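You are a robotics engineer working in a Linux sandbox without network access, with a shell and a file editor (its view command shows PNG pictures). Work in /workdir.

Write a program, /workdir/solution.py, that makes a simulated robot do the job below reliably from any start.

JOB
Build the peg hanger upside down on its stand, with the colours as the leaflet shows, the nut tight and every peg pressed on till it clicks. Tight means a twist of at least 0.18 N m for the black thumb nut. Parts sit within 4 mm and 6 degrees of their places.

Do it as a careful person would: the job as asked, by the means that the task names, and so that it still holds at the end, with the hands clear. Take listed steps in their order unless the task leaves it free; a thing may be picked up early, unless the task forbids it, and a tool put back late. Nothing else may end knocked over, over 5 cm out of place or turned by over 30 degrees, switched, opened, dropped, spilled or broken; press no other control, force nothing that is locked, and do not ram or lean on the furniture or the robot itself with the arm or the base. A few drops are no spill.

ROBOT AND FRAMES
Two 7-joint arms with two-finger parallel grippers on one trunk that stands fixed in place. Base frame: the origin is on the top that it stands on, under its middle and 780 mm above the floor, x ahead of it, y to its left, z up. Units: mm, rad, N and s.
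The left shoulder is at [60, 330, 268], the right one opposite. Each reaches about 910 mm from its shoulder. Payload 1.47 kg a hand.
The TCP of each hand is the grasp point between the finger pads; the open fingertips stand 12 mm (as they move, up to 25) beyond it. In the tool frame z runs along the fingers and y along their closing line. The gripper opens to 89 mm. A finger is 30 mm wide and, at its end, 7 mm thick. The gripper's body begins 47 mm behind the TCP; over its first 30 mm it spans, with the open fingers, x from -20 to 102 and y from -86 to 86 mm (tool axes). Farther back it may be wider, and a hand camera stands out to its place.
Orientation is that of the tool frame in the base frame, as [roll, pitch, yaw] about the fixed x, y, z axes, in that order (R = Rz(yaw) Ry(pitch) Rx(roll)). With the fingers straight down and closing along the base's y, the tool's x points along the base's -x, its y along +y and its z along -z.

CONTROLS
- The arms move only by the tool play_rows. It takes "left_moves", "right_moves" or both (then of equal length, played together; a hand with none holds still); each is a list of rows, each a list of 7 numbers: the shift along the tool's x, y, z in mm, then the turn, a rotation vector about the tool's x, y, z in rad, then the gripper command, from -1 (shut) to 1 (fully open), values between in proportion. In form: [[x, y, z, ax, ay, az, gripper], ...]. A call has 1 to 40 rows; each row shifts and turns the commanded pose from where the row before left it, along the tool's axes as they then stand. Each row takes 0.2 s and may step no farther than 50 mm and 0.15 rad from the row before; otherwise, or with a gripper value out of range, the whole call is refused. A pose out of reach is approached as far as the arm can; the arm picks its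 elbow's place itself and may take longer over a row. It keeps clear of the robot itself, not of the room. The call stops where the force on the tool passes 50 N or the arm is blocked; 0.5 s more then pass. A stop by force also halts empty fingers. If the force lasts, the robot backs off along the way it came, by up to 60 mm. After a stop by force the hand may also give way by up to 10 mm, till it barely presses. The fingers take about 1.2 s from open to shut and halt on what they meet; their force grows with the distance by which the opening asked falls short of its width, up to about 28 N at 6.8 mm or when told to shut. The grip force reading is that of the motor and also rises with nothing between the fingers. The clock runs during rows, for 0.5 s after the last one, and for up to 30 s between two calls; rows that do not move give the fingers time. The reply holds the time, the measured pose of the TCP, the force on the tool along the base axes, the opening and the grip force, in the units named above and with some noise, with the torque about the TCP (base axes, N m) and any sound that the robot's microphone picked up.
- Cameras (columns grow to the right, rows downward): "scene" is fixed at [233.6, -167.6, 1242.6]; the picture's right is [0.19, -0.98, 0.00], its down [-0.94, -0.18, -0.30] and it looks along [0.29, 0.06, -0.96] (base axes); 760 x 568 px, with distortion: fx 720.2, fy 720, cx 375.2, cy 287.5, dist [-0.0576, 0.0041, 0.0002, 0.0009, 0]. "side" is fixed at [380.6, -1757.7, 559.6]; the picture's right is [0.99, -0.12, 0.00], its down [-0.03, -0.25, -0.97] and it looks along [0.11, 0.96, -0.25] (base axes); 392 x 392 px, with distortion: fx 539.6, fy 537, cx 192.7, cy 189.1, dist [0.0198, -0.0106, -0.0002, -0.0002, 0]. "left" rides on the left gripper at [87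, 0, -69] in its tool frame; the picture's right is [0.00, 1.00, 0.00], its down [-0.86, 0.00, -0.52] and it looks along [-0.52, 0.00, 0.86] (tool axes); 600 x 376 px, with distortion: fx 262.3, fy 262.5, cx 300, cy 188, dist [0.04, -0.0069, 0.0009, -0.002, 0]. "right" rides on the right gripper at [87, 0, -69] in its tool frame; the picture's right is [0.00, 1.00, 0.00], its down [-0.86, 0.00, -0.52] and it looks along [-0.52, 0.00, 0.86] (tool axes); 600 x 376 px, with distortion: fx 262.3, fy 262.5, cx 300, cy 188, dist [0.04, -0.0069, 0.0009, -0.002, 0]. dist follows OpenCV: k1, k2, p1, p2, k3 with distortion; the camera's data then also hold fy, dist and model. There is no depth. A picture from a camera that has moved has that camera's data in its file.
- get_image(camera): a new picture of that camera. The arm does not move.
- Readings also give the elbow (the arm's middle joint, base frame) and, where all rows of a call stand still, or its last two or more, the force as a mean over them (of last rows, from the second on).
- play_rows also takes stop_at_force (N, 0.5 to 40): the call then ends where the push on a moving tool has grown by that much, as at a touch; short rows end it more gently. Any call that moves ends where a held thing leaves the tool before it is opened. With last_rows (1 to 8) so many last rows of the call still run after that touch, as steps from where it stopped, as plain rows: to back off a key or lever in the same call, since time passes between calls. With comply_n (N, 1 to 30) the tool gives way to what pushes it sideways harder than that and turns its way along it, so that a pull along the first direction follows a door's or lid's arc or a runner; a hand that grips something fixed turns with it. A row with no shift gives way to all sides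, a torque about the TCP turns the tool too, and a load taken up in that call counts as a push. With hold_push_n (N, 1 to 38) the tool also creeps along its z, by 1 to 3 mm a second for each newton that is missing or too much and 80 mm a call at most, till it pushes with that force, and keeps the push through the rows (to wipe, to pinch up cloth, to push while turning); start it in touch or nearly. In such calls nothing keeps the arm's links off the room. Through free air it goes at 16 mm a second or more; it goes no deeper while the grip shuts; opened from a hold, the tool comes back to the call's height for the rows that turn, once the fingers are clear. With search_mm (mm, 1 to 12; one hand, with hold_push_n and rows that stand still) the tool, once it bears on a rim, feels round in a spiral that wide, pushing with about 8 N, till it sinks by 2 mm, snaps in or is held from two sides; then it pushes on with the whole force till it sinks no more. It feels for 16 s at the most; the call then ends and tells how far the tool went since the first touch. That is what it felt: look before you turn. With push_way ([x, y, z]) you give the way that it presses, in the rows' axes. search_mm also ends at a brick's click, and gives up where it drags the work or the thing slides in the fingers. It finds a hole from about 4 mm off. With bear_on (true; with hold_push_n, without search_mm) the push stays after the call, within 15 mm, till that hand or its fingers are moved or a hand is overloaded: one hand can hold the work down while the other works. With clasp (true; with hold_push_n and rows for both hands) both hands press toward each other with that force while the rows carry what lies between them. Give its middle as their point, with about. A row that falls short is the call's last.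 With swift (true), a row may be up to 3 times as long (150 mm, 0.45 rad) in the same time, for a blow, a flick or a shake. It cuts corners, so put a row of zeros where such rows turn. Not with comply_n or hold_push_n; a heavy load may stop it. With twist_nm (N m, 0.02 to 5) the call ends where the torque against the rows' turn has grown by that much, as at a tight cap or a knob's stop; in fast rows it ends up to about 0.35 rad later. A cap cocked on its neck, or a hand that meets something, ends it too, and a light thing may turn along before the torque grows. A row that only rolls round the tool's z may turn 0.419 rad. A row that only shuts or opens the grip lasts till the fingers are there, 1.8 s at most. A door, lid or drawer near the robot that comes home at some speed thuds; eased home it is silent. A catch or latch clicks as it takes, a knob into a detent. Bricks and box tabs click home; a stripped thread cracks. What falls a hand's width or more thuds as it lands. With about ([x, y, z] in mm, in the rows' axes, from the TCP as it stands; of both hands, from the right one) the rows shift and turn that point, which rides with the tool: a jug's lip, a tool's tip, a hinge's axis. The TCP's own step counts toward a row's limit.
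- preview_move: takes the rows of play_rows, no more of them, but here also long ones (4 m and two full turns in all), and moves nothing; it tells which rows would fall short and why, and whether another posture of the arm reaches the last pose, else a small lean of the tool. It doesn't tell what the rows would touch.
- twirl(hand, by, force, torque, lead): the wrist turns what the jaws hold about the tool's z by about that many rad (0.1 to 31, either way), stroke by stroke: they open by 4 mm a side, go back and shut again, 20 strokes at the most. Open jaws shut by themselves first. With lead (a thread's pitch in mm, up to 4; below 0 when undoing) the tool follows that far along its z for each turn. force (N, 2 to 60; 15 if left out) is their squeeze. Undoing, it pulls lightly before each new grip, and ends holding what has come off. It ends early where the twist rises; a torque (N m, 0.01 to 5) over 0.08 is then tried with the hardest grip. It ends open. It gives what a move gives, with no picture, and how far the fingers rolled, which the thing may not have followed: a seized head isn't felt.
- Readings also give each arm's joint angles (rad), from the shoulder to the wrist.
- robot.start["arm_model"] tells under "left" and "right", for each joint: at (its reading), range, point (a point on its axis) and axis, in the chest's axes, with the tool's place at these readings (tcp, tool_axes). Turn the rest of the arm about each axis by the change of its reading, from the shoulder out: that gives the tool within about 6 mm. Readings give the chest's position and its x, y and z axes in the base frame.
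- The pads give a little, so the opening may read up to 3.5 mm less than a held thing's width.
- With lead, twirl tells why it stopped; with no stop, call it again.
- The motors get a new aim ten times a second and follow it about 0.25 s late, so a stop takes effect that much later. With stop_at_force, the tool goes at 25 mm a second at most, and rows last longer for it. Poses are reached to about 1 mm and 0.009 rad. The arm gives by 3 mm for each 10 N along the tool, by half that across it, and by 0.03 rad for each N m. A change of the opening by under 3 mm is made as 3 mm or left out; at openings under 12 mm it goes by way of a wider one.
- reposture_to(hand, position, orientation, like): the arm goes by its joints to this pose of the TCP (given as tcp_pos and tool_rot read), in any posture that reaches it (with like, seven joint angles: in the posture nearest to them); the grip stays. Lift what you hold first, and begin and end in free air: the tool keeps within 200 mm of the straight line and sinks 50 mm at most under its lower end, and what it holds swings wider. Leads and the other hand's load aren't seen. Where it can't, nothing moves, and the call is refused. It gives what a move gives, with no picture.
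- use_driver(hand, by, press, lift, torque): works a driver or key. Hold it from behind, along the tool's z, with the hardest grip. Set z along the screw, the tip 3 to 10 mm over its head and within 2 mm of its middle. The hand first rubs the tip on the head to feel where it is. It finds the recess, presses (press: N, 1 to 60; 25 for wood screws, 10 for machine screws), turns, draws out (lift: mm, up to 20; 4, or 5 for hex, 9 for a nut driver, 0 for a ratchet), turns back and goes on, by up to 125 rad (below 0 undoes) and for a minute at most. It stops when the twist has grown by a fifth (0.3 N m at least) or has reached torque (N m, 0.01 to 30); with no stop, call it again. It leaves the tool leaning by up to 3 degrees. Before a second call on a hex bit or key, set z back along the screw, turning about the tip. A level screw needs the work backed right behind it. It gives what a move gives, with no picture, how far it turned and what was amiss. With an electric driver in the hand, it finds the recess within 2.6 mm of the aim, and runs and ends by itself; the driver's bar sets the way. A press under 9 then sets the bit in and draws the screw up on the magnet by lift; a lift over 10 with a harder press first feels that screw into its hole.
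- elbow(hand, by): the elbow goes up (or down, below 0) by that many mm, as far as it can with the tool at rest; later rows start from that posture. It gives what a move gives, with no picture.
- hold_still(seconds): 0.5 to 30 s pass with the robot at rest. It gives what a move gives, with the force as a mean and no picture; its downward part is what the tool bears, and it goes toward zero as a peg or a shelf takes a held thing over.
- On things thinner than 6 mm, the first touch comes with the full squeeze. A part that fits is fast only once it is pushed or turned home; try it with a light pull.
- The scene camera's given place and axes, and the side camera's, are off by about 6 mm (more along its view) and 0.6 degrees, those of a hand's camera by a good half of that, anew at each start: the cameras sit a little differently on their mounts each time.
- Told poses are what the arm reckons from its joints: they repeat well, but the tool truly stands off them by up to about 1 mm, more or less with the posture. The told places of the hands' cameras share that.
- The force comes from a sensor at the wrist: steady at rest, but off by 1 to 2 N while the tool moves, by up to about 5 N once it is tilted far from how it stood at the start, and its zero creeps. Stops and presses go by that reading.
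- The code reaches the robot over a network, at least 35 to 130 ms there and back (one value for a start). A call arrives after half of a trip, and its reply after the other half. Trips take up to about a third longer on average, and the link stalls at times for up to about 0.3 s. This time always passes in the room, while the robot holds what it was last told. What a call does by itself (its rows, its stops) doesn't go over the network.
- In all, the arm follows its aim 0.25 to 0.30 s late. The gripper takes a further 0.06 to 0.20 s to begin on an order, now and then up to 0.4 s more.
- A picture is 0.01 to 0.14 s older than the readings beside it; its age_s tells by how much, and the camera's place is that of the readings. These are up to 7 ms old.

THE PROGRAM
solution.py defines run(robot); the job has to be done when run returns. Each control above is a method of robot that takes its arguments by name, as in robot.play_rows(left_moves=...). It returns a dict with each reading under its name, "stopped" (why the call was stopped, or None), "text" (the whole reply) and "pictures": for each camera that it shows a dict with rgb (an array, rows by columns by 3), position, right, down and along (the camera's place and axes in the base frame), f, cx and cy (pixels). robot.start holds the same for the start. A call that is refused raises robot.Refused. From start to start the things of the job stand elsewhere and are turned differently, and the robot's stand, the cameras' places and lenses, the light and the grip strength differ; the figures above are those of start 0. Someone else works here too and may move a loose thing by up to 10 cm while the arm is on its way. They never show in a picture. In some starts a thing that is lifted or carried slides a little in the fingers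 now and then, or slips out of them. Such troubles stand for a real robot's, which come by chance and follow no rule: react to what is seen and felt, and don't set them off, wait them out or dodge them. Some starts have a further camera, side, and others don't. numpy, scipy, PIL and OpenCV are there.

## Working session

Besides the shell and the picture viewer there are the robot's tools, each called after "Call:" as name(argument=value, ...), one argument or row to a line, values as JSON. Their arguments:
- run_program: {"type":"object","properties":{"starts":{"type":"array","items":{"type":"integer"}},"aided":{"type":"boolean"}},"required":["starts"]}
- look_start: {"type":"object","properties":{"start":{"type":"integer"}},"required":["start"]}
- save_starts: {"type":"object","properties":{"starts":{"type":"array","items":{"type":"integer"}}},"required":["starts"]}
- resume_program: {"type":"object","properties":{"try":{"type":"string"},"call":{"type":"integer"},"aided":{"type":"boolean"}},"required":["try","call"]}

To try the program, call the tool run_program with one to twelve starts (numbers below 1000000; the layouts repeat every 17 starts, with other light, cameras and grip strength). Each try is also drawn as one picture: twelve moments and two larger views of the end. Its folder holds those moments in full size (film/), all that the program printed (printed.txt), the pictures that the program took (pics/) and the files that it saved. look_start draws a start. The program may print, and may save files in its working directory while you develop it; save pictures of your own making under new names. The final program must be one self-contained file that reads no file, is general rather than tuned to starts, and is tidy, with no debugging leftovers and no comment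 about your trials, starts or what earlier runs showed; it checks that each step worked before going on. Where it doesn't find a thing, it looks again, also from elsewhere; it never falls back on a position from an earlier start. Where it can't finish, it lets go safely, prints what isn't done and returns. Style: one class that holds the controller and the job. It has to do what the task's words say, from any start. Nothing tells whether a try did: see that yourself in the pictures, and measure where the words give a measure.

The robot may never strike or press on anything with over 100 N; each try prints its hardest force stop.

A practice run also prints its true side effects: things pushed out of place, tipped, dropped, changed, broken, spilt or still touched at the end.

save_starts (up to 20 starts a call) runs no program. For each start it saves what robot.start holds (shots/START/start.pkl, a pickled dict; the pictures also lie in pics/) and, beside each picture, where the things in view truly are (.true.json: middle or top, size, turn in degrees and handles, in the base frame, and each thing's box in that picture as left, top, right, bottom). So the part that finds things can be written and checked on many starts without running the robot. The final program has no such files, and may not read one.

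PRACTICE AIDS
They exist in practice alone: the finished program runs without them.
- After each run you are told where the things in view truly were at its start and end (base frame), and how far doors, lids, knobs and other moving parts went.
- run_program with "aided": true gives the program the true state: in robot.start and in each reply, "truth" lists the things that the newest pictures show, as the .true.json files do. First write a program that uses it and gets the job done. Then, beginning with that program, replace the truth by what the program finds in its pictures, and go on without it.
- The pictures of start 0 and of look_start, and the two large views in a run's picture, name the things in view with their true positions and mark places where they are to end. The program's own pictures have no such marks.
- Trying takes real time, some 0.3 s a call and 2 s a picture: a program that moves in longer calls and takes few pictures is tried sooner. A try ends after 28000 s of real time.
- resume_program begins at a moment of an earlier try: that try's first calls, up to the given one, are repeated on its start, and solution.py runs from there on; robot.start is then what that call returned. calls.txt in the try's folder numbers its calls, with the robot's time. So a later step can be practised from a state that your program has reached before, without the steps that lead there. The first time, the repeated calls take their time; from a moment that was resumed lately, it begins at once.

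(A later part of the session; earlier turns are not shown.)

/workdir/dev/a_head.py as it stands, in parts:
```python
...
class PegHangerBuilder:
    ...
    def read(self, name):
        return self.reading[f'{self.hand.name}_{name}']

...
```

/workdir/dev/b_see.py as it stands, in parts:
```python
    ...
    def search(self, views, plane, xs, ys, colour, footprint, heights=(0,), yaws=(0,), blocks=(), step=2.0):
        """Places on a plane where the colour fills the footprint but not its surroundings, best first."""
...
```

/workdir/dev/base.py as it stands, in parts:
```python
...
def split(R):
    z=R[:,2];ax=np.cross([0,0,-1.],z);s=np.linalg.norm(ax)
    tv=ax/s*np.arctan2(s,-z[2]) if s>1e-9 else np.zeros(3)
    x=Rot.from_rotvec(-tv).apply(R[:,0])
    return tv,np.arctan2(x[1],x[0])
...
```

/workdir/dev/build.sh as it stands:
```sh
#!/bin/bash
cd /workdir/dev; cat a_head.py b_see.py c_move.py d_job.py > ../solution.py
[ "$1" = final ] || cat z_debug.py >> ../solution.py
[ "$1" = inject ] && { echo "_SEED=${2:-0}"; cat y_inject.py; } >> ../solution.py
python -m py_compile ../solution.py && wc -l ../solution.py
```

```bash
cd /workdir/dev; cat c_move.py
```

```text
    # Moving

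    def call(self, control, **arguments):
        self.reading = getattr(self.robot, control)(**arguments)
        self.heard += ''.join(line for line in self.reading['text'].splitlines() if line.startswith('heard'))

    def moves(self, rows):
        return {f'{self.hand.name}_moves': rows}

    def play(self, poses, step=45.0, **options):
        """Move through the poses; False if the hand was stopped or fell short, or the arm touched something."""
        rows = rows_through([self.aim, *poses, poses[-1]], self.opening, step)
        for first in range(0, len(rows), 40):
            self.call('play_rows', **self.moves(rows[first:first + 40]), **options)
            hindered = self.reading['stopped'] or 'leant on' in self.reading['text']
            if hindered or 'out of reach' in self.reading['text']:
                break
        miss = apart(self.tool, poses[-1]) + 100 * norm(turn_of(inverse(self.tool) @ poses[-1]))
        arrived = miss < 6 and not hindered
        self.aim = poses[-1] if arrived else self.tool
        return arrived

    def creep(self, goal, step=5.0, force=6.0):
        """Go slowly from where the hand truly is to the goal; False if it touches something on the way."""
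        self.aim = self.tool
        return self.play([goal], step, stop_at_force=force)

    def set_opening(self, opening):
        self.opening = min(opening, FULL_OPENING)
        self.call('play_rows', **self.moves(rows_through([self.aim, self.aim], self.opening)))

    def wrist_of(self, tool):
        """The wrist's place, counted from the shoulder."""
        along = tool[:3, 2]
        behind = tool[:3, 3] - WRIST_BEHIND * along - self.hand.shoulder
        return behind - WRIST_ASIDE * unit(behind - (behind @ along) * along)

    def forearm_at(self, tool):
        """The forearm's frame with the elbow up: it lies in the wrist, with its z along the housing."""
        wrist = self.wrist_of(tool)
        span = norm(wrist)
        corner = np.arccos(np.clip((span ** 2 + LOWER_ARM ** 2 - UPPER_ARM ** 2) / (2 * span * LOWER_ARM), -1, 1))
        slope = corner + FOREARM_KINK - np.arcsin(wrist[2] / span)
        return frame(self.hand.shoulder + wrist, heading(wrist) * Z) @ frame(turn=(slope - QUARTER) * Y)

    def limbs_at(self, tool, fingers):
        return np.concatenate([carry(tool, HAND + fingers), carry(self.forearm_at(tool), FOREARM)])

    def bearing(self, tool):
        return heading(tool[:3, 3] - self.hand.shoulder)

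    def wrist_turn(self, tool):
        """Roughly the angle of the last joint, counted as on the right arm."""
        return wrap(self.bearing(tool) - yaw_and_lean(tool)[0])

    def bend_of(self, tool):
        """How far the wrist is from being stretched straight or bent over backward."""
        backward, aside, _ = tool[:3, 2] @ self.forearm_at(tool)[:3, :3]
        return 0.9 * abs(aside) - backward

    def raised(self, tool, height):
        """The tool at that height at least, leaning inward as far as the wrist needs and outward as the reach does."""
        place, axis = frame((*tool[:2, 3], max(height, tool[2, 3]))), -spin(self.bearing(tool))[:3, 1]

        def leaning(degrees):
            return place @ frame(turn=degrees * DEGREE * axis) @ frame(-tool[:3, 3]) @ tool

        lean = 0
        while lean > -50 and self.bend_of(leaning(lean)) < 0.45:
            lean -= 2
        while lean < 44 and norm(self.wrist_of(leaning(lean))) > ARM_SPAN - 12:
            lean += 2
        return leaning(lean)

    def room_at(self, tool, obstacles):
        """The distance of the hand, with what it holds, from the obstacles."""
        load = list(carry(self.held.grip, PARTS[self.held.name].blocks)) if self.held else []
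        opening = self.width if self.held else max(self.width, self.opening)
        return gap(self.limbs_at(tool, finger_blocks(opening) + load), obstacles)

    def arc_to(self, goal):
        """Poses from here round the shoulder to the goal that turn the wrist the way its range allows."""
        def polar(tool):
            yaw, lean = yaw_and_lean(tool)
            radius = norm((tool[:3, 3] - self.hand.shoulder)[:2])
            return np.array([self.bearing(tool), radius, tool[2, 3], self.wrist_turn(tool), *lean])

        first, last = polar(self.aim), polar(goal)
        joint = -self.hand.side * self.read('joint angles')[6]
        first[3] = joint + wrap(first[3] - joint)
        change = last - first
        count = int(max(apart(self.aim, goal) / 38, norm([change[0] - change[3], *change[4:]]) / 0.13)) + 2
        return [frame(self.hand.shoulder * (1, 1, 0), bearing * Z) @ frame((radius, 0, height))
                @ pointing_down(-turn, lean) for bearing, radius, height, turn, *lean in np.linspace(first, last, count)]

    def step_out(self, back=0):
        """Draw back so far along the fingers or upward; where the way up would be blocked, go sideways instead."""
        obstacles = self.obstacles()
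        room = self.room_at(self.aim, obstacles)

        def tightness(step):
            way = steps_through([self.aim, step.tool, self.raised(step.tool, 220)], 12)
            return 5 * max(0, *(min(room + apart(pose, self.aim) / 20, 5) - self.room_at(pose, obstacles)
                                for pose in way))

        steps = [SimpleNamespace(cost=0, tool=backed(self.aim, back)),
                 SimpleNamespace(cost=1, tool=backed(self.aim, 0, back))]
        steps += [SimpleNamespace(cost=10 + length / 10, tool=shifted(self.aim, carry(spin(way), (length, 0, rise))))
                  for way in np.arange(12) * QUARTER / 3 for length in (20, 45, 80) for rise in (0, 30)]
        step, _ = cheapest(steps, tightness)
        if apart(step.tool, self.aim) > 1:
            self.play([step.tool], 15)

    def cross(self, goal):
        """Go up and across, at the lowest clear height, to over the goal."""
        self.step_out()
        obstacles, arc = self.obstacles(), self.arc_to(goal)

        def tightness(route):
            route.poses = [self.raised(pose, route.height) for pose in arc]
            return sum(max(22 - self.room_at(pose, obstacles), 0) for pose in route.poses)

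        route, _ = cheapest([SimpleNamespace(cost=height / 100, height=height) for height in CROSSING_HEIGHTS],
                            tightness)
        arrived = self.play(route.poses[:1] + route.poses)
        self.raise_elbow()
        return arrived and not self.flipped

    def raise_elbow(self):
        """Turns of the tool make the elbow drift aside, toward the wall and the work."""
        aside = carry(inverse(self.forearm_at(self.tool)), self.read('elbow'))[1]
        if abs(aside) > 80:
            self.call('elbow', hand=self.hand.name, by=200)

    @property
    def flipped(self):
        """Whether the wrist is bent over backward, which puts the forearm where it is not expected."""
        return self.read('joint angles')[5] < -0.3

    def motion_by(self, angles):
        """How the hand is moved from its start by those joint angles."""
        model, motion = self.robot.start['arm_model'][self.hand.name], np.eye(4)
        for point, axis, turn in zip(np.add(model['point'], self.reading['chest position']), model['axis'],
                                     angles - model['at']):
            motion = motion @ frame(point, turn * np.array(axis)) @ frame(-point)
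        return motion

    def turn_joints(self, goals):
        """Take some joints, given by their index, to those angles."""
        first = np.array(self.read('joint angles'))
        last = [goals.get(index, angle) for index, angle in enumerate(first)]
        at_start = inverse(self.motion_by(first)) @ self.tool
        self.play([self.motion_by(angles) @ at_start for angles in np.linspace(first, last, 16)])

    def ease_arm(self):
        """Hold the tool upright at an easy distance from the shoulder, with the wrist the right way round."""
        if self.flipped:
            self.step_out()
            self.play([backed(self.aim, 0, max(380 - self.aim[2, 3], 0))])
            ahead = self.read('joint angles')[0] + self.hand.side * self.bearing(self.aim)
            for goals in ({0: ahead, 5: -0.4}, {4: 0, 6: 0}, {5: 1.0}):
                self.turn_joints(goals)
        way = (self.aim[:3, 3] - self.hand.shoulder) * (1, 1, 0)
        place = self.aim[:3, 3] + unit(way) * np.clip(norm(way), 380, 600) - way
        self.cross(shifted(pointing_down(yaw_and_lean(self.aim)[0]), place))

    def travel(self, goal):
        """Go up, across and down to the goal; False if that fails or the load is lost."""
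        loaded = bool(self.held)
        for attempt in range(3):
            if attempt or self.flipped:
                self.ease_arm()
            if self.cross(goal) and (np.allclose(self.aim, goal, atol=0.01) or self.creep(goal, 30, 10)):
                return True
            if loaded and not self.still_holding():
                break
        return False

    def reach_cost(self, *poses):
        """Ask the robot whether it gets through the poses, coming from above; infinite if not."""
        arc = [self.raised(pose, 185) for pose in self.arc_to(poses[0])]
        rows = rows_through([self.aim, *arc[:-1:4], arc[-1], *poses], self.opening, 1000, 1.0)
        return np.inf if 'fall short' in self.robot.preview_move(**self.moves(rows))['text'] else 0

    def still_holding(self):
        if self.held and abs(self.width - self.held.width) > min(4, self.held.width / 2):
            print(f'The {self.held.name} part slipped out of the fingers.')
            self.held = None
        return bool(self.held)

    def park(self):
        """Take the working hand to where it waits, high up and clear of the work."""
        place = frame(self.hand.shoulder + REST[self.hand.name])
        self.opening = FULL_OPENING
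        if not self.travel(place @ pointing_down(self.bearing(place))):
            raise RuntimeError(f'the {self.hand.name} hand does not get out of the way')

    def use(self, hand):
        if hand is not self.hand:
            self.park()
            self.hand = hand
            self.aim, self.opening = self.tool, self.width
        if self.flipped:
            self.ease_arm()

    def hands_for(self, pose):
        """Both hands, the nearer one first; the working hand keeps its turn where that matters little."""
        return sorted((self.left, self.right),
                      key=lambda hand: norm(pose[:3, 3] - hand.shoulder) - 80 * (hand is self.hand))

    def facing(self, pose):
        """The frame on the board under a pose, with its x pointing away from the shoulder."""
        return frame((*pose[:2, 3], self.board[2, 3]), self.bearing(pose) * Z)

    def viewpoint(self, ground, x, y, height, yaw, pitch):
        """The tool with the camera at that place over the ground, or higher where there is no room."""
        tool = pointing_down(yaw * DEGREE, pitch * DEGREE * Y)
        tool = ground @ shifted(tool, (x, y, height) - carry(tool, self.hand.camera[:3, 3]))
        while gap(self.limbs_at(tool, finger_blocks(FULL_OPENING)), self.obstacles()) < 15:
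            tool = shifted(tool, 15 * Z)
        return tool

    def view_from(self, tool):
        self.opening = FULL_OPENING
        self.travel(tool)
        return self.take_view()

    def views_over(self, ground, places):
        return [self.view_from(self.viewpoint(ground, *place)) for place in places]

    def view_down_on(self, spot):
        """A view from straight over a spot; None if the hand does not get there."""
        options = [SimpleNamespace(cost=index, tool=self.viewpoint(self.facing(spot), 0, 0, SEARCH_HEIGHT, *attitude))
                   for index, attitude in enumerate(SEARCH_ATTITUDES)]
        best, _ = cheapest(options, lambda option: self.strain(option.tool, [], self.obstacles()),
                           lambda option: self.reach_cost(option.tool))
        return best and self.view_from(best.tool)

    # Planning

    def obstacles(self, but=None):
        if self.stand is None:
            return []
        return self.fixed_blocks(but) + self.blocks_of(without(self.loose, but)) + self.pins

    def strain(self, tool, fingers, obstacles):
        """How awkward a pose is for the room, the reach and the wrist; infinite where it cannot be taken."""
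        span, turn = norm(self.wrist_of(tool)), abs(self.wrist_turn(tool))
        folded = min(span, norm(self.wrist_of(backed(tool, HOVER))))
        if span > ARM_SPAN - 5 or folded < 135 or turn > 2.9 or tool[2, 2] > -STEEP:
            return np.inf
        limbs = self.limbs_at(tool, fingers)
        if gap(limbs, carry(self.board, GROUND)) < 0.7:
            return np.inf
        way_in = [carry(backed(tool, HOVER, rise), HAND + fingers) for rise in (0, 50)]
        room = gap(np.concatenate([limbs, *way_in]), obstacles)
        failures = sum(apart(tool, failed) + 80 * norm(turn_of(inverse(tool) @ failed)) < 25
                       for failed in self.failed_poses if apart(tool, failed) < 25)
        return np.inf if room < 0.5 else 25 * failures + 60 * ramp(room, 3, 0.5) + 30 * (
            ramp(room, 14, 2) + ramp(span, ARM_SPAN - 45, ARM_SPAN) + ramp(folded, 230, 135) + ramp(turn, 2.2, 2.9)
            + ramp(-tool[2, 2], 0.7, STEEP) + 2 * ramp(-tool[:3, 2] @ self.forearm_at(tool)[:3, 2], 0.9, 0.99))

    def grasps(self, part):
        """The ways to grip a part, with the lowest corner of the pads just over its underside."""
        model, axes = model_of(part.name, part.pose), part.pose[:3, :3]
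        upright = np.argmax(abs(axes[2]))
        down = -axes[:, upright] * np.sign(axes[2, upright])
        for (point, line, width, room, cost), side, pitch in itertools.product(model.handles, (1, -1), PITCHES):
            middle, across = carry(part.pose, point), side * axes @ line
            along = unit(across[2] * across - Z)
            attitude = np.eye(4)
            attitude[:3, :3] = np.transpose([np.cross(across, along), across, along]) @ frame(turn=pitch * Y)[:3, :3]
            slant, _, steepness = down @ attitude[:3, :3]
            if abs(across[2]) > 0.45 or steepness < 0.5:
                continue
            depth = min(((carry(part.pose, model.blocks[0]) - middle) @ down).max() - 2, room)
            cost += 30 * abs(slant) + 20 * abs(across[2]) + 8 * (pitch < 0)
            cannot_stand_it_up = attitude[:3, 2] @ axes[:, 2] > -STEEP
            cost += 120 * cannot_stand_it_up
            if part.name == 'arm':
                cost += 15 * (attitude[:3, 0] @ axes[:, 0] > 0)
            for play, lift, offset, extra in FINGER_SETTINGS:
                aside = np.clip(39 * slant * (depth < 20) + offset, -13, 13)
                beyond = min((depth - lift - 15 * abs(slant) + aside * slant) / steepness, 11)
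                if beyond > -3:
                    tool = shifted(attitude, middle - carry(attitude, (aside, 0, fingertip(width) - beyond)))
                    yield SimpleNamespace(cost=cost + extra, grip=inverse(tool) @ part.pose, width=width,
                                          opening=width + play)

    def grasp_strain(self, part, grasp, obstacles):
        fingers = finger_blocks(grasp.opening, fingertip(grasp.width))
        return self.strain(part.pose @ inverse(grasp.grip), fingers, obstacles)

    def grasp_cost(self, part, more_obstacles=()):
        """The cost of the best grasp by the hand whose turn it would be."""
        obstacles = self.obstacles(but=part) + list(more_obstacles)
        working, self.hand = self.hand, self.hands_for(part.pose)[0]
        _, cost = cheapest(list(self.grasps(part)), lambda grasp: self.grasp_strain(part, grasp, obstacles))
        self.hand = working
        return cost

    def place_of(self, seat):
        return (seat.on.pose if seat.on else self.hub) @ seat.offset

    def tool_on(self, seat, grasp):
        return shifted(self.place_of(seat), 1.5 * Z) @ inverse(grasp.grip)

    def best_seat(self, grasp, seats, obstacles, *extras):
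        """The seat that suits this grip best, and its cost."""
        fingers = finger_blocks(grasp.width + 12, fingertip(grasp.width))
        return cheapest(seats, lambda seat: self.strain(self.tool_on(seat, grasp), fingers, obstacles), *extras)

    def seat_reach_cost(self, seat):
        tool = self.tool_on(seat, self.held)
        return self.reach_cost(backed(tool, LOOKOUT, PARTS[self.held.name].entry + 10), tool)

    def plan(self, part, seats=()):
        """The best grasp that the arm can reach and that, if seats are given, fits one of them."""
        obstacles = self.obstacles(but=part)

        def reach_cost(grasp):
            tool = part.pose @ inverse(grasp.grip)
            return self.reach_cost(backed(tool, HOVER), tool)

        return cheapest(list(self.grasps(part)), lambda grasp: self.grasp_strain(part, grasp, obstacles),
                        lambda grasp: self.best_seat(grasp, seats, obstacles)[1] if seats else 0, reach_cost)[0]

    def plan_slide(self, part):
        """The best way to draw a part along the board with shut fingertips; None if there is none."""
        obstacles, blocks, fingers = self.obstacles(), np.array(self.blocks_of([part])), finger_blocks(0)
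        centre, axes, half = (values[0] for values in solids(blocks))
        top = carry(part.pose, PARTS[part.name].rough[0][0])[:, 2].max()
        touches, options = [], []
        for end, yaw, pitch in itertools.product((0, 1, -1), np.arange(12) * QUARTER / 3, (0, 25, -25, 40, 55)):
            point = centre + end * (half.max() - 6) * axes[half.argmax()]
            tool = pointing_down(yaw, pitch * DEGREE * Y)
            tool = shifted(tool, (*point[:2], top) - carry(tool, (-15 * np.sign(pitch), 0, fingertip(0))))
            if top < self.stand[2, 3] and self.strain(tool, fingers, obstacles) < np.inf:
                touches.append((tool, 25 * abs(end)))
        for way, length in itertools.product(np.arange(16) * QUARTER / 4, (30, 50, 90, 130) if touches else ()):
            shift = length * spin(way)[:3, 0]
            room = gap(np.concatenate([blocks + share * shift for share in np.linspace(12 / length, 1, 12)]), obstacles)
            if room > 1 and self.on_board(frame(centre + 1.4 * shift)):
                moved = SimpleNamespace(name=part.name, pose=shifted(part.pose, shift))
                cost = self.grasp_cost(moved) + length / 5 + 40 * ramp(room, 10, 1)
                options += [SimpleNamespace(cost=cost + extra, shift=shift, tool=tool) for tool, extra in touches]

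        def strain(slide):
            return max(self.strain(shifted(slide.tool, share * slide.shift), fingers, obstacles)
                       for share in (0, 0.3, 0.6, 1))

        return cheapest(options, strain, lambda slide: self.reach_cost(
            backed(slide.tool, HOVER, 10), slide.tool, shifted(slide.tool, slide.shift)))[0]

    def spare_seats(self, part):
        """Places on the board, the best of them with room round them and clear of the hanger.

        A part that lay is stood up, or else laid down again; an arm is heeled over, with room for the lower finger.
        """
        corners, obstacles, seats = PARTS[part.name].blocks, self.obstacles(), []
        attitudes, lift = [np.eye(4)], 0
        if lies(part.pose) and part.name == 'arm':
            attitudes, lift = [frame(turn=HEEL * np.sign(part.pose[2, 1]) * X)], 4.5
        elif lies(part.pose):
            attitudes.append(part.pose)
        turns = np.radians(range(0, 360, 30 if part.name == 'arm' else 45))
        for x, y, turn, attitude in itertools.product(range(-320, 321, 32), range(-150, 61, 30), turns, attitudes):
            place = self.rested(part.name, self.board @ spin(turn) @ attitude, carry(self.board, (x, y, 0)))
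            outline = carry(inverse(self.board) @ place, corners[0])[:, :2]
            if abs(outline[:, 0]).max() < BOARD_X[1] - 15 and outline[:, 1].min() > BOARD_Y[0] + 15:
                room = gap(carry(place, corners), obstacles)
                cost = 100 - 2 * room + 150 * ramp(room, 13, 4) + apart(place, self.tool) / 20 + 300 * lies(place)
                cost += 600 * ramp(norm(outline, axis=1).min(), 175, 110)
                if room > 4:
                    on = SimpleNamespace(pose=shifted(place, lift * Z))
                    seats.append(SimpleNamespace(cost=cost, on=on, offset=np.eye(4)))
        return seats
```

```bash
cd /workdir/dev; cat d_job.py
```

```text
    # Handling parts

    def find_and_confirm(self, name, views, near=None):
        """A new part that only one view shows is looked at from above too: seen endwise, it may seem to stand."""
        known = list(self.loose)
        self.find(name, views, near)
        for part in list(self.loose):
            if len(part.views) == 1 and all(apart(part.pose, other.pose) > 10 for other in known):
                view = self.view_down_on(shifted(part.pose, 50 * unit((part.pose - self.stand)[:3, 3])))
                if view:
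                    self.find(name, part.views + [view], part.pose)

    def hunt(self, name, near):
        """Look for parts of that name from one spot after another, beginning near the given pose."""
        first = np.clip(carry(inverse(self.board), near[:3, 3]), min(SEARCH_SPOTS), max(SEARCH_SPOTS))
        spots, views = [self.board @ frame(spot) for spot in (first, *SEARCH_SPOTS)], []
        for hand in self.hands_for(near):
            self.use(hand)
            for spot in sorted(spots, key=lambda spot: apart(spot, near)):
                view = self.view_down_on(spot)
                if view:
                    spots, views = without(spots, spot), views[-3:] + [view]
                    self.find_and_confirm(name, views)
                if self.missing(name) <= 0:
                    return
        views = self.views_over(self.facing(self.stand), HANGER_VIEWS)
        for rise in (STAND_HEIGHT + 4, STAND_HEIGHT + DISC_HEIGHT, STAND_HEIGHT + NUT_HEIGHT):
            self.find(name, views, self.stand, rise)

    def pegs_on(self, part):
        return [peg for peg in self.built if peg.seat.on is part]

    def built_parts(self, name):
        return [part for part in self.built if part.name == name]

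    def unbuilt(self, name):
        return self.needed[name] - len(self.built_parts(name))

    def missing(self, name):
        return self.unbuilt(name) - sum(part.name == name for part in self.loose)

    def close_on(self, part, grasp):
        """Come down and shut the fingers on a part; where that fails, rise again."""
        tool = part.pose @ inverse(grasp.grip)
        if self.creep(backed(tool, HOVER - 10)) and self.creep(backed(tool, 18)) and self.creep(tool, 3):
            self.set_opening(0)
            if abs(self.width - grasp.width) < 4:
                error = inverse(self.tool) @ tool
                part.grip, part.width = frame(error[:3, 3] * (1, 0, 1), turn_of(error) * Y) @ grasp.grip, self.width
                self.held = part
                return True
            self.set_opening(grasp.opening)
        self.failed_poses.append(tool)
        self.play([backed(tool, HOVER)], 15)
        return False

    def hover(self, part, grasp):
        tool, self.opening = part.pose @ inverse(grasp.grip), grasp.opening
        if self.travel(backed(tool, HOVER)):
            return True
        self.failed_poses.append(tool)
        return False

    def pick(self, part, seats=()):
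        """Look at the part from close by, grip it and lift it; False if it has moved or the grip failed."""
        for hand in self.hands_for(part.pose):
            self.use(hand)
            grasp = self.plan(part, seats) or (seats and self.plan(part))
            if grasp:
                break
        else:
            self.slide_out(part)
            return False
        if not self.hover(part, grasp):
            return False
        view, obstacles = self.take_view(), self.obstacles(but=part)
        seen = self.examine(part.name, part.pose, [view], obstacles)
        if seen is None:
            self.failed_poses.append(part.pose @ inverse(grasp.grip))
            self.mirages.append((part.name, part.pose))
            self.loose = without(self.loose, part)
            self.find_and_confirm(part.name, [view], part.pose)
            return False
        if min(abs(pose[2, :3]).max() for pose in (part.pose, seen.pose)) < np.cos(5 * DEGREE):
            seen = self.examine(part.name, part.pose, [view, *part.views[:3]], obstacles) or seen
        moved, part.pose, part.views = self.misfit(part.name, part.pose, seen.pose), seen.pose, seen.views
        if moved > 6 or self.grasp_strain(part, grasp, obstacles) == np.inf:
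            return False
        if self.close_on(part, grasp):
            if self.grip_confirmed():
                self.loose = without(self.loose, part)
                return self.lift()
            self.release()
        view = self.take_view()
        for name in self.needed:
            self.find(name, [view], part.pose)
        return False

    def grip_confirmed(self):
        """Note how the part looks in the fingers. In doubt, an arm is gripped once more: it may have moved endwise."""
        fit = self.fit_in_hand(self.take_view(), self.held.grip, 2, (8, 5, 3, 2))
        self.held.seen_grip = fit.pose
        self.doubt = self.held.name == 'arm' and fit.support < 0.72 and not self.doubt
        return not self.doubt

    def lift(self):
        """Raise the gripped part and draw back with it; False if it is lost."""
        if self.play([backed(self.aim, 0, 12)], 4):
            self.step_out(HOVER - 12)
        if self.still_holding() and (self.flipped or norm(self.wrist_of(self.aim)[:2]) < 180):
            self.ease_arm()
        return self.still_holding()

    def slide_out(self, part):
        """Set shut fingertips on a part that open fingers cannot get at, and draw it to where there is room."""
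        self.loose = without(self.loose, part)
        for hand in self.hands_for(part.pose):
            self.use(hand)
            slide = self.plan_slide(part)
            if slide:
                self.opening = 0
                if self.travel(backed(slide.tool, HOVER, 10)) and self.creep(backed(slide.tool, 0, 10)):
                    self.creep(backed(slide.tool, 0, -10), 2, 3)
                    self.creep(shifted(self.tool, slide.shift - Z), 5, 15)
                self.play([backed(self.tool, 0, 10), backed(self.tool, HOVER, 10)], 15)
                return

    def fetch(self, name, seats=()):
        """Get a part of that name into the hand, first of all one that the growing hanger would shut in."""
        for _ in range(12):
            if self.missing(name) > 0:
                self.hunt(name, self.tool)
            parts = [part for part in self.loose if part.name == name]
            if not parts:
                raise RuntimeError(f'no {name} part is to be seen')
            astray = [part for part in parts if name in PEG_COLOURS and apart(part.pose, self.hub) < 195
                      or part.pose[2, 3] > self.stand[2, 3] - 20]
            if self.pick(min(astray or parts, key=self.grasp_cost), seats):
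                return
        raise RuntimeError(f'the {name} part could not be picked up')

    def lower(self, place, entry):
        """Bring the held part down on a place; how high over it the part comes to bear.

        Each of the short legs before the entry makes up for the error that the last one left.
        """
        goal = place @ inverse(self.held.grip)
        if all(self.creep(backed(goal, 0, entry + rise), step, force)
               for rise, step, force in ((14, 5, 5), (8, 3, 4), (4.5, 2, 4), (1.5, 1.5, 4))):
            self.creep(backed(goal, 0, -6), 1.0, 3)
        return self.tool[2, 3] - goal[2, 3]

    def feel_in(self):
        """Bear on the rim that the held part has met and feel round for the way in; how far it sank."""
        start = self.aim = self.tool
        self.call('play_rows', **self.moves(rows_through([start] * 4, self.opening)), hold_push_n=8, search_mm=4,
                  push_way=(-start[2, :3]).tolist())
        self.aim = self.tool
        return start[2, 3] - self.tool[2, 3]

    def release(self):
        """Let the held part go and draw back to where the camera sees it."""
        part, self.held = self.held, None
        part.pose = self.tool @ part.grip
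        self.set_opening(part.width + 12)
        self.aim = self.tool
        self.play([backed(self.aim, 0, 20)], 5)
        self.play([backed(self.aim, HOVER - 10)], 20)
        return part

    def put_aside(self):
        """Set the held part down where there is room to grip it anew."""
        part = self.held

        def regrip_cost(seat):
            laid = SimpleNamespace(name=part.name, pose=self.place_of(seat))
            return np.inf if lies(laid.pose) and self.grasp_cost(laid) > 110 else 0

        seat, _ = self.best_seat(part, self.spare_seats(part), self.obstacles(), regrip_cost, self.seat_reach_cost)
        if seat is None:
            raise RuntimeError(f'there is no room to set the {part.name} part down')
        if self.travel(backed(self.place_of(seat) @ inverse(part.grip), 0, HOVER)):
            self.measure_grip(self.take_view())
            self.lower(self.place_of(seat), 0)
        if self.still_holding() and part.name == 'arm' and lies(part.pose):
            self.let_fall_flat()
        elif self.held:
            self.loose.append(self.release())

    def let_fall_flat(self):
        """Draw the fingers out from under an arm that stands heeled on its edge."""
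        self.held, self.aim = None, self.tool
        self.set_opening(self.width + 6)
        self.play([backed(self.aim, 20, 2)], 3)
        self.play([backed(self.aim, 20, 40)], 15)

    def insert(self, seats):
        """Bring the held part onto the seat that suits its grip best; that seat, or None."""
        part, entry = self.held, PARTS[self.held.name].entry
        for nudge in NUDGES:
            seat, _ = self.best_seat(part, seats, self.obstacles(), self.seat_reach_cost)
            if seat is None:
                break
            lookout = backed(self.place_of(seat) @ inverse(part.grip), LOOKOUT, entry + 10)
            near = any(nudge) and apart(self.aim, lookout) < 110
            if not (self.play([lookout], 20) if near else self.travel(lookout)):
                seats = without(seats, seat)
            elif self.still_holding():
                view = self.take_view()
                self.measure_grip(view)
                self.measure_seat(seat, view)
                self.heard = ''
                height = self.lower(self.place_of(seat) @ frame((*nudge, 0)), entry)
                for _ in range(2):
                    if self.still_holding() and SEATED < height < entry + 2 and not self.clicked:
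                        height -= self.feel_in()
                if self.still_holding() and (-5 < height < SEATED or self.clicked):
                    return seat
                if height > entry + 12:
                    self.failed_poses.append(self.tool_on(seat, part))
                    seats = without(seats, seat)
                self.play([backed(self.aim, 0, max(entry + 10 - height, 5))], 4)
            if not self.still_holding():
                break
        return None

    def press(self):
        """Push down harder and harder till the peg clicks, giving way to the sideways load."""
        start, unloaded, pushed = self.tool, self.force, np.zeros(3)
        load = np.zeros(3)
        while not self.clicked and load[2] < PRESS_LIMIT and start[2, 3] - self.tool[2, 3] < 6:
            shift = np.append(load[:2] / 2, -3.5)
            self.push(shift)
            pushed += shift
            load = self.force - unloaded
        self.push(-pushed)
        self.aim = self.tool
        return self.clicked

    def push(self, shift):
        rows = rows_through([self.aim] + [shifted(self.aim, shift)] * 3, self.opening, 6)
        self.call('play_rows', **self.moves(rows))

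    def press_from_above(self, peg):
        """Press on the top of a peg with shut fingers, where the grip on its sides has not made it click."""
        top = carry(peg.pose, (PARTS[peg.name].height + fingertip(0)) * Z)
        tool, self.opening = shifted(pointing_down(self.bearing(peg.pose)), top), 0
        if self.travel(backed(tool, 25)):
            self.creep(backed(tool, -6), 2, 3)
            self.press()
            self.play([backed(self.aim, 25)], 10)
        return self.clicked

    def skew(self, pose):
        """How far an arm points off its aim. Tightening turns the hub to the end of its play, but not the arms."""
        off_diagonal = wrap(heading(pose[:, 0]) - heading(self.stand[:, 0]) - QUARTER / 2, QUARTER)
        return off_diagonal if self.tight else off_diagonal + HUB_PLAY

    def swing(self, pivot, angle):
        """Turn what the hand holds about an upright axis."""
        self.creep(frame(pivot) @ spin(angle) @ frame(-pivot) @ self.tool, 1, 10)

    def aim_arm(self):
        """Swing the loose arm in the hand about its pin."""
        pose = self.tool @ self.held.grip
        self.swing(carry(pose, ARM_HOLE * X), -self.skew(pose))

    def inspect(self):
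        """Look at the hanger from two sides, in doubt from four, measure it anew and note what sits on its seat."""
        views = []
        for places in (HANGER_VIEWS[:2], HANGER_VIEWS[2:]):
            views += self.views_over(self.facing(self.stand), places)
            if self.tight:
                self.measure_hanger(views)
            else:
                self.measure_hub(views)
            for part in self.built:
                part.seated = self.sits(part, views)
            if all(part.seated for part in self.built):
                return
        if self.built_parts('disc') and not any(arm.seated for arm in self.built_parts('arm')):
            raise RuntimeError('the hanger has left its place on the stand')

    def mount(self, name):
        """Fetch a part, put it on a free seat and see that it sits there."""
        for _ in range(8):
            seats = self.free_seats(name)
            self.fetch(name, seats)
            seat = self.insert(seats)
            if seat is None:
                if self.held:
                    self.put_aside()
                continue
            if name == 'arm':
                self.aim_arm()
            clicked = name in PEG_COLOURS and self.press()
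            part = self.release()
            part.seat, part.seated, part.fast = seat, False, clicked or name not in PEG_COLOURS
            self.built.append(part)
            self.inspect()
            strays = [other for other in (self.built if name == 'arm' else [part]) if not (other.seated or clicked)]
            if not strays:
                part.fast = part.fast or self.press_from_above(part)
                return
            for other in strays:
                self.built = without(self.built, other)
                self.loose.append(other)
        raise RuntimeError(f'the {name} part does not go onto its seat')

    # The job

    def survey(self):
        """Find the stand and the parts, and read the pegs' colours off the leaflet."""
        self.use(self.right)
        for overhead in (True, False, True):
            for guess in self.guess_stands(self.take_view(overhead))[:2]:
                self.stand = self.hub = guess
                self.wood, self.hand.mount_error = {}, np.eye(4)
                views = self.views_over(self.board, BOARD_VIEWS) + self.views_over(self.facing(guess), STAND_VIEWS)
                colours = self.calibrate(views) and self.find_leaflet(views) and self.read_leaflet(views)
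                if colours:
                    self.needed.update(zip(colours, (1, 4, 4)))
                    for name in self.needed:
                        self.find(name, views)
                    self.pins = [carry(part.pose, PEG_PIN) for part in self.loose if part.name in PEG_COLOURS]
                    return
        raise RuntimeError('the stand and the leaflet are not to be seen')

    def match_hands(self):
        """Calibrate the left hand's camera too, and make that hand find the stand where the right one does."""
        self.use(self.left)
        stand, hub = self.stand, self.hub
        for _ in range(2):
            confirmed = self.calibrate(self.views_over(self.facing(stand), STAND_VIEWS))
            seen, self.stand, self.hub = self.stand, stand, hub
            if confirmed:
                self.hand.offset = stand @ inverse(seen)
                self.aim = self.hand.offset @ self.aim
                self.use(self.right)
                return
        raise RuntimeError('the left hand does not see the stand')

    def clear_round_stand(self):
        """Move the parts aside that the hand could not reach well once the arms are on."""
        arms = self.blocks_of(SimpleNamespace(name='arm', pose=self.hub @ offset) for offset in ARM_SEATS)

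        def hemmed_in(part):
            return part.name not in PEG_COLOURS and self.grasp_cost(part, arms) > max(45, self.grasp_cost(part) + 10)

        for _ in range(12):
            for name in self.needed:
                if self.missing(name) > 0:
                    self.hunt(name, self.board @ frame(BOARD_X[0] * X))
            part = min(filter(hemmed_in, self.loose), key=self.grasp_cost, default=None)
            if part is None:
                break
            if self.pick(part):
                self.put_aside()

    def bears_twist(self):
        """Grip the nut and turn it on slowly; True if it stands the proof torque."""
        self.set_opening(0)
        self.call('play_rows', **self.moves([[0, 0, 0, 0, 0, 0.004, -1]] * 40), twist_nm=PROOF_TORQUE)
        self.aim = self.tool
        return 'torque grew' in (self.reading['stopped'] or '')

    def tighten(self):
        """Run the nut down the thread, gripping it anew about its measured axis each time."""
        nut, = self.built_parts('nut')
        for _ in range(9):
            tool = shifted(pointing_down(self.bearing(nut.pose)), nut.pose[:3, 3] + (fingertip(28) + 4) * Z)
            self.opening = 42
            if not (self.travel(backed(tool, HOVER)) and
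                    self.measure_built(nut, [self.take_view()], (1.5, 1.5, 1, 0, 0, 0))):
                continue
            tool[:3, 3] = nut.pose[:3, 3] + (fingertip(28) + 4) * Z
            if self.creep(backed(tool, 25)) and self.creep(backed(tool, 10), 3) and self.creep(tool, 2):
                self.call('twirl', hand=self.hand.name, by=13, lead=THREAD_PITCH, torque=NUT_TORQUE)
                self.aim, self.opening = self.tool, self.width
                travel = nut.pose[2, 3] - self.hub[2, 3] - NUT_HEIGHT
                sunk = min(self.reading['fingers rolled'] * THREAD_PITCH / (2 * np.pi), travel)
                nut.pose = shifted(nut.pose, -sunk * Z)
                self.tight = 'torque asked for' in self.reading['text'] and travel - sunk < 2.5 and self.bears_twist()
                self.set_opening(42)
            self.play([backed(self.aim, HOVER)], 15)
            if self.tight:
                self.hub = shifted(self.stand @ spin(QUARTER / 2 - HUB_PLAY), (self.hub - self.stand)[:3, 3])
                nut.seat.offset = frame(NUT_HEIGHT * Z, -QUARTER / 2 * Z)
                nut.pose = self.place_of(nut.seat)
                self.inspect()
                return
        raise RuntimeError('the nut does not come tight')

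    def straighten(self):
        """Swing the arms, the worst first, till they all point where they should; False if that fails.

        A clamped arm takes the hanger along. Where it is out of line with the others, it is led by its outer
        peg to the end of the hub's play, where it lines up with the hub, and from there back to the middle.
        """
        for _ in range(10):
            skews = [self.skew(arm.pose) for arm in self.built_parts('arm')]
            skew, arm = max(zip(skews, self.built_parts('arm')), key=lambda pair: abs(pair[0]))
            if abs(skew) < SKEW_LIMIT:
                return True
            handle = [arm, *self.pegs_on(arm)][-1]
            grasp = self.plan(handle)
            if grasp and self.hover(handle, grasp) and self.close_on(handle, grasp):
                if not self.tight:
                    self.aim_arm()
                elif np.ptp(skews) < 1.7 * SKEW_LIMIT:
                    self.swing(self.hub[:3, 3], -(max(skews) + min(skews)) / 2)
                else:
                    for angle in (-skew - np.sign(skew) * HUB_PLAY, np.sign(skew) * HUB_PLAY):
                        self.swing(self.hub[:3, 3], angle)
                    arm.pose = self.place_of(arm.seat)
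                self.release()
            self.inspect()
        return False

    def free_seats(self, name):
        """The seats for the next part of that name; a peg is best turned as the leaflet draws it."""
        def seats(on, offset, turns, cost=0):
            return [SimpleNamespace(on=on, offset=offset @ spin(turn * DEGREE), cost=cost) for turn in turns]

        if name == 'arm':
            free = [offset for offset in ARM_SEATS if all(apart(offset, arm.seat.offset) > 1 for arm in self.built)]
            return seats(None, free[0], (0,))
        if name not in PEG_COLOURS:
            return seats(None, frame({'disc': DISC_HEIGHT, 'nut': THREAD_START}[name] * Z), range(0, 360, 15))
        ring = [colour for colour in self.needed if colour in PEG_COLOURS].index(name)
        stud = frame((ARM_STUDS[ring - 1], 0, PARTS['arm'].height) if ring else (STEM_HEIGHT - NUT_HEIGHT) * Z)
        return [seat for on in self.built_parts('arm' if ring else 'nut')
                if all(peg.name != name for peg in self.pegs_on(on))
                for seat in seats(on, stud, (0, 180)) + seats(on, stud, (45, 90, 135, 225, 270, 315), 50)]

    def build(self):
        """The leaflet's steps: the arms, the disc, the nut, then the pegs from the middle outward."""
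        if self.leaflet is None:
            self.survey()
            self.match_hands()
        for name in self.needed:
            while self.unbuilt(name):
                if name == 'arm':
                    self.clear_round_stand()
                self.mount(name)
            if name == 'nut' and not self.tight:
                self.straighten()
                self.tighten()
        self.straight = self.straighten()

    def withdraw(self):
        """Set down what the hand still holds and take the hand well clear."""
        if self.still_holding():
            try:
                self.put_aside()
            except RuntimeError:
                self.lower(self.rested(self.held.name, self.tool @ self.held.grip, self.tool[:3, 3]), 0)
                self.release()
        self.park()

    def not_done(self):
        items = [f'{self.unbuilt(name)} x {name} not mounted' for name in self.needed if self.unbuilt(name)]
        items += [f'{part.name} part not seen on its seat' for part in self.built if not part.seated]
        items += [f'{part.name} peg not clicked on' for part in self.built if not part.fast]
        return items + ['nut not tight'] * (not self.tight) + ['arms not lined up'] * (not self.straight)

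    def run(self):
        for step in (self.build, self.withdraw):
            try:
                step()
            except Exception as trouble:
                print(f'Stopped: {trouble}.')
        print(f'Not done: {", ".join(self.not_done())}.' if self.not_done() else 'The peg hanger is built.')


def run(robot):
    PegHangerBuilder(robot).run()
```

```bash
cd /workdir/dev; cat z_debug.py; cat ed.py; cat sm.py; cat det.py; cat mk.py; ls /workdir; ls /workdir/runs 2>/dev/null | tail -5
```

```text
# ---- development only ----
import sys, pickle, time, traceback, os
np.set_printoptions(precision=2, suppress=True, linewidth=200)
class _Robot:
    def __init__(s, robot):
        s.r=robot; s.start=robot.start; s.Refused=robot.Refused; s.n=0; s.pics=0; s.log=[]; s.truth=robot.start.get('truth',[])
    def __getattr__(s, name):
        def f(**k):
            r=getattr(s.r,name)(**k); s.n+=name!='preview_move'; s.pics+=name=='get_image'
            if r.get('truth'): s.truth=r['truth']
            d={a:b for a,b in r.items() if a!='pictures'}
            if name=='get_image': d['pictures']={c:{**p,'rgb':cv2.imencode('.png',np.asarray(p['rgb'],np.uint8))[1]} for c,p in r['pictures'].items()}
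            s.log.append((name,k,d))
            if name=='preview_move':
                if 'short' in r['text']: _out('  preview:',r['text'][28:150])
            elif name!='get_image':
                h=_state['b'].hand.name
                ex=' | '.join(l for l in r['text'].split('\n') if not l.startswith(('time','left_','right_','chest','right joints','left joints')))
                ex=ex.replace("the force on the tool changed by as much as was asked; the commanded pose now lies on the row's line, as far along as the tool got",'touch')
                _out('  #%d %s t%.0f'%(s.n,name[:5],r['time']),h[0],r[h+'_tcp_pos'],'F',r[h+'_ft_force'],'w',r[h+'_grip_width'],'j',' '.join('%.1f'%x for x in r[h+'_joint angles']),ex)
            return r
        return f
_depth=[0]; _file=open('trace.txt','w'); _state={}
def _out(*a): print(' '*_depth[0]+' '.join(str(x) for x in a),file=_file,flush=True)
def _f(x):
    if isinstance(x,np.ndarray) and x.shape==(4,4):
        if x[2,2]<-0.3:
            y,l=yaw_and_lean(x); return 'T(%.1f %.1f %.1f y%.1f p%.0f r%.0f)'%(*x[:3,3],y/DEGREE,l[1]/DEGREE,l[0]/DEGREE)
        return 'P(%.1f %.1f %.1f y%.1f t%.1f)'%(*x[:3,3],heading(x[:,0])/DEGREE,np.arccos(min(x[2,2],1))/DEGREE)
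    if isinstance(x,SimpleNamespace):
        if hasattr(x,'name'): return x.name+_f(x.pose)+('s%.2f'%x.score if hasattr(x,'score') else '')
        if hasattr(x,'shift'): return 'slide(c%.0f %s %s)'%(x.cost,_f(x.tool),x.shift)
        if hasattr(x,'opening'): return 'grasp(c%.0f o%.0f %s)'%(x.cost,x.opening,_f(inverse(x.grip)))
        if hasattr(x,'offset'): return 'seat'+_f(_state['b'].place_of(x))
        if hasattr(x,'support'): return 'fit(%s %.2f n%d)'%(_f(x.pose),x.support,x.count)
        return '.'
    if isinstance(x,(list,tuple)): return '[%d]'%len(x) if len(x)>3 else '['+' '.join(_f(y) for y in x)+']'
    if isinstance(x,float): return '%.2f'%x
    return str(x) if not isinstance(x,np.ndarray) else '~'
def _true(name,pose):
    c=carry(pose,[0,0,10 if name=='arm' else PARTS[name].height/2]); tt=[t for t in _state['b'].robot.truth if name+' ' in t['name']+' ']
    if not tt: return ''
    t=min(tt,key=lambda t:norm(t['centre']-c)); return 'TRUE %s y%s t%s d%s'%(t['centre'],t['yaw'],t['tilt'],(t['centre']-c).round(1))
def _wrap(name,extra=None,enter=False):
    g=getattr(PegHangerBuilder,name,None)
    if g is None: return
    def f(s,*a,**k):
        t0=time.process_time()
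        if enter: _out('>',name,*[_f(x) for x in a],'call',s.robot.n); _depth[0]+=1
        if name in('mount','tighten','straighten'): _snap(s)
        if name!='measure_built' or sys._getframe(1).f_code.co_name!='sits': _state['last']=_state['fits']=[]
        try: r=g(s,*a,**k)
        finally: _depth[0]-=enter
        if name=='measure_built' and sys._getframe(1).f_code.co_name=='sits': return r
        if name=='match_hands': _out('  offset',s.left.offset[:3,3],turn_of(s.left.offset)/DEGREE,'at stand',(inverse(s.left.offset)@s.stand-s.stand)[:3,3],'mount',s.left.mount_error[:3,3],turn_of(s.left.mount_error)/DEGREE)
        if name=='inspect': _out('  skews',np.round([s.skew(a.pose)/DEGREE for a in s.built_parts('arm')],1),'stray -','hub',np.round((inverse(s.stand)@s.hub)[:2,3],1),'TRUE',sorted((round(t['yaw']/90+3)%4,int(wrap(t['yaw'],90))) for t in s.robot.truth if 'hanger arm' in t['name'] and 95<t['centre'][2]<101),[t['yaw']-45 for t in s.robot.truth if 'hub' in t['name']])
        if name=='examine' and sys._getframe(1).f_code.co_name!='pick': return r
        _out('<' if enter else '=',name,*([] if enter else [_f(x) for x in a[:1]]),'->',_f(r),extra(s,a,r) if extra else '','pic',s.robot.pics,'%.1fs'%(time.process_time()-t0))
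        return r
    setattr(PegHangerBuilder,name,f)
_snaps={}
def _snap(s):
    ps=s.loose+s.built; vs=[p.views for p in ps]
    for p in ps: p.views=[]
    _snaps[s.robot.n]=pickle.dumps({k:v for k,v in s.__dict__.items() if k!='robot'})
    for p,v in zip(ps,vs): p.views=v
_align=PegHangerBuilder.align
def _al(s,*a,**k):
    r=_align(s,*a,**k); _state.setdefault('fits',[]).append(r); return r
PegHangerBuilder.align=_al
_fits=lambda s,a,r:' '.join(_f(x) for x in _state['fits'][-3:])
for _n in ('mount','fetch','pick','insert','put_aside','hunt','tighten','survey','clear_round_stand','press','straighten','inspect','press_from_above','match_hands','park','ease_arm','slide_out'): _wrap(_n,enter=True)
for _n in ('plan','plan_slide','lower','feel_in','travel','calibrate','find_leaflet','read_leaflet','release'): _wrap(_n)
_wrap('grip_confirmed',_fits)
_wrap('find',lambda s,a,r:' '.join(_f(p)+' '+_true(p.name,p.pose) for p in s.loose if p.name==a[0]))
_wrap('measure_grip',lambda s,a,r:' '.join('%.2f n%d'%(f.support,f.count) for f in _state['fits'])+' slid '+str((_state['fits'][-1].pose-_state['fits'][0].pose)[:3,3].round(1))+' now '+_f(s.tool@s.held.grip)+_true(s.held.name,s.tool@s.held.grip) if s.held else '')
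_wrap('measure_hanger',_fits);_wrap('examine',lambda s,a,r:_true(r.name,r.pose) if r else '');_wrap('bears_twist',lambda s,a,r:s.read('wrist_torque'));_wrap('measure_hub',_fits);_wrap('measure_built',lambda s,a,r:_fits(s,a,r)+_true(a[0].name,a[0].pose));_wrap('sits',lambda s,a,r:_f(_state['last'][0])+_true(a[0].name,a[0].pose));_wrap('swing',lambda s,a,r:'%.2f'%(a[1]/DEGREE))
def _loud(name):
    g=getattr(PegHangerBuilder,name)
    def f(s):
        try: return g(s)
        except RuntimeError: raise
        except Exception: print(traceback.format_exc()[-700:]); raise
    setattr(PegHangerBuilder,name,f)
_loud('build');_loud('withdraw')
def run(robot):
    r=_Robot(robot); b=_state['b']=PegHangerBuilder(r)
    try: b.run()
    except Exception: print(traceback.format_exc()[-700:])
    finally:
        print('calls',r.n,'pics',r.pics,'time',b.reading['time'],'cpu %.0f'%time.process_time())
        pickle.dump((r.start,r.log,_snaps),open('log.pkl','wb'))
def sub(f,a,b):
    s=open(f).read(); assert s.count(a)==1,(f,a,s.count(a)); open(f,'w').write(s.replace(a,b))
def between(f,a,b,new):
    s=open(f).read(); i=s.index(a); j=s.index(b,i) if b else len(s); open(f,'w').write(s[:i]+new+s[j:])
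"""sm.py RUN...: a compact account of each try"""
import sys,glob,re,os
for run in sys.argv[1:]:
  for d in glob.glob('/workdir/runs/%s'%run) or sorted(glob.glob('/workdir/runs/%s*'%run)):
    o=[];print('==',d.split('/')[-1],open(d+'/printed.txt').read().strip().replace('\n',' / ')[-400:]);st=False;sk=''
    for l in open(d+'/trace.txt'):
        l=l.strip()
        m=re.match(r'> (mount|tighten|put_aside|hunt|straighten|press_from_above|slide_out)\S* ?(\w*).*call (\d+)',l)
        if m:
            if m[1] in('mount','tighten','straighten'): o.append('| %s@%s:'%(m[2] if m[1]=='mount' else m[1][:8],m[3]))
            else: o.append(m[1].upper()+'@'+m[3])
            if m[1]=='straighten': st=True;o.append(sk)
        elif l.startswith('< straighten'): st=False;o.append(l.split()[3][0]+tr)
        elif l.startswith('skews'):
            sk=re.sub(r'\s+',' ',re.search(r'\[.*?\] stray \S+ hub \[.*?\]',l)[0]).replace('stray ','').replace(' hub ','');tr=' true'+' '.join(re.findall(r', (-?\d+)\)',l))+' h'+l.split()[-1]
            if st: o.append(sk)
        elif l.startswith('= plan '):
            m=re.search(r'grasp\(c(\d+) o(\d+) .* p(\S+) r',l)
            m=m or re.search(r'grasp\(c(\d+) o(\d+) .* (t\d+)',l)
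            if not m or int(m[1])>25: o.append('g(c%s,p%s)'%(m[1],m[3]) if m else 'NG')
        elif l.startswith('DROP'): o.append('DROP:'+l.split()[2])
        elif l.startswith('> park'): o.append('~')
        elif l.startswith('> ease'): o.append('EASE')
        elif l.startswith('offset'): o.append(re.search(r'at stand \[.*?\]',l)[0])
        elif l.startswith('< pick -> False'): o.append('PICKFAIL')
        elif l.startswith('= lower'): o.append('L%.0f'%float(l.split('-> ')[1].split()[0]))
        elif l.startswith('= feel_in'): o.append('f%.0f'%float(l.split('-> ')[1].split()[0]))
        elif l.startswith('= sits') and '-> False' in l:
            w='NOTSIT:'+re.match(r'= sits ([a-z]+)',l)[1]; o.append(w)
        elif l.startswith('= travel') and 'False' in l: o.append('TRAVELFAIL')
        elif re.match('= measure_(hub|built)',l) and '-> False' in l: o.append('no'+l.split()[1][8:])
        elif l.startswith('= measure_grip'):
            m=re.search(r'None (\S+) n(\d+) (\S+) n(\d+) slid (\[.*?\]).* d(\[.*?\])',l)
            if m:
                dd=[float(x) for x in m[6][1:-1].split()]; took=float(m[3])>float(m[1])+.15 and int(m[4])>int(m[2])+12
                if took or max(map(abs,dd))>2.5: o.append('%s(%s/%s d%s)'%('SLID' if took else 'off',m[1],m[3],dd))
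        elif 'heard' in l:
            m=re.search(r'F \[\S+ \S+ (\S+)\]',l); o.append(l.split('heard: ')[1].split(' | ')[0]+'%.0f'%float(m[1]))
        elif l.startswith('< press -> False'): o.append('NOCLICK')
        elif l.startswith('= bears_twist'): o.append('twist'+l.split()[3])
        if 'leant' in l or ('out of reach' in l and ' elbow ' not in l): o.append('BAD[%s %s]'%(l.split()[0],l[-60:]))
        if l.startswith('#') and 'stopped' in l and 'touch' not in l and 'torque' not in l and 'sank' not in l and 'snap' not in l: o.append('STOP[%s %s]'%(l.split()[0],l.split('stopped')[-1].split('):')[-1][:45]))
    print(' '.join(o))
import sys,glob,re
from fixglob import folder;d=folder(sys.argv[1]);a,b=int(sys.argv[2]),int(sys.argv[3]);c=0;last=''
for l in open(d+'/trace.txt'):
    l=l.strip();m=re.match(r'#(\d+)',l)
    if m: c=int(m[1]);prev=last;last=l
    if a<=c<=b and re.match(sys.argv[4] if len(sys.argv)>4 else r'= (measure_|lower|examine|plan|sits)',l):
        l=re.sub(r' pic \d+ \S+s$','',l).replace('measure_','').replace(' t0.0','')
        if l.startswith('= lower'): l+=' '+re.search(r'\[.*\] F \[.*?\]',last)[0]+' F0'+re.search(r'F (\[.*?\])',prev)[1]
        l=re.sub(r'^= (built|examine) \S+( \S+ \S+ y\S+\S*)? ',r'= \1 ',l)
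        print(c,l[2:210])
"""mk.py RUN CALL [probe.py]: a dev build that resumes from the snapshot of RUN at CALL"""
import sys,glob,pickle,base64,subprocess
subprocess.run(['/workdir/dev/build.sh'])
s,L,snaps=pickle.load(open(__import__('fixglob').folder(sys.argv[1])+'/log.pkl','rb'))
print('snapshots',sorted(snaps));c=int(sys.argv[2]);c=max(k for k in snaps if k<=c)
src=open('/workdir/solution.py').read()
body=open(sys.argv[3]).read() if len(sys.argv)>3 else 'def probe(b): b.run()\n'
src=src.replace('    try: b.run()\n','    try: _restore(b); probe(b)\n').replace('b=_state[\'b\']=PegHangerBuilder(r)','b=_state[\'b\']=PegHangerBuilder.__new__(PegHangerBuilder); b.robot=r; r.n=%d'%int(sys.argv[2]))
src+='''
def _restore(b):
    import base64
    b.__dict__.update(pickle.loads(base64.b64decode(%r)))
    b.__dict__.setdefault('mirages',[]); b.__dict__.setdefault('failed_poses',[])
    b.reading={**b.reading,**{k:v for k,v in b.robot.start.items() if k!='pictures'}}; b.aim=b.tool
'''%base64.b64encode(pickle.dumps({k:({a:x for a,x in v.items() if a not in('pictures','truth')} if k=='reading' else v) for k,v in pickle.loads(snaps[c]).items()})).decode()+body
open('/workdir/solution.py','w').write(src)

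n=int(sys.argv[2]);print('resume at call',[i for i,l in enumerate(L,1) if l[0]!='preview_move'][n-1])
__pycache__
dev
pics
runs
shots
solution.py
start0
036_start314
036_start315
036_start316
036_start317
036_start318
```

```bash
cd /workdir/runs; python - <<'E'
import glob,re
rows=[]
for d in sorted(glob.glob('03[0-9]_*')+glob.glob('02[5-9]_*')):
    try: L=open(d+'/trace.txt').read().split('\n')
    except: continue
    name=''
    for l in L:
        l=l.strip()
        m=re.match(r'> fetch (\w+)',l)
        if m: name=m[1]
        if l.startswith('= measure_grip'):
            m=re.search(r'None (\S+) n(\d+) (\S+) n(\d+) slid (\[.*?\]).* d(\[.*?\])',l)
            if m:
                took=float(m[3])>float(m[1])+.15 and int(m[4])>int(m[2])+12
                if took: print(d,name,*m.groups())
E
```

```text
025_start15 arm 0.47 81 0.87 144 [-7.6  0.4  1.9] [ 0.  -0.5 -0.5]
027_start105 arm 0.44 62 0.62 84 [2.4 0.  2.1] [-0.   0.3 -2.3]
027_start110 nut 0.10 6 0.49 31 [-3.6  0.2  0.3] [-3.5  1.9  1.6]
031_start113 arm 0.13 23 0.44 76 [ 2.4 -0.5  2.9] [-0.2  1.7  0.7]
031_start242 arm 0.48 63 0.65 80 [ 2.1 -0.   1.5] [ 0.1  1.  -0.4]
034_start254 blue 0.25 6 0.76 19 [ 0.6 -0.1  1.4] [-1.9 -1.9  1. ]
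036_start116 nut 0.21 13 0.44 27 [-2.  -0.2  4.1] [-0.1  0.6  4.8]
036_start116 nut 0.10 6 0.48 30 [-0.5 -0.  -2.9] [-0.5 -0.1  2.8]
036_start116 blue 0.38 10 1.00 28 [0.6 0.  1.3] [ 0.6  0.6 -0.4]
036_start306 nut 0.27 13 0.58 30 [1.6 0.  0.7] [ 0.1 -0.8 -1.3]
036_start311 blue 0.52 14 1.00 28 [0.3 0.  1.4] [-1.8  0.1  0.1]
```

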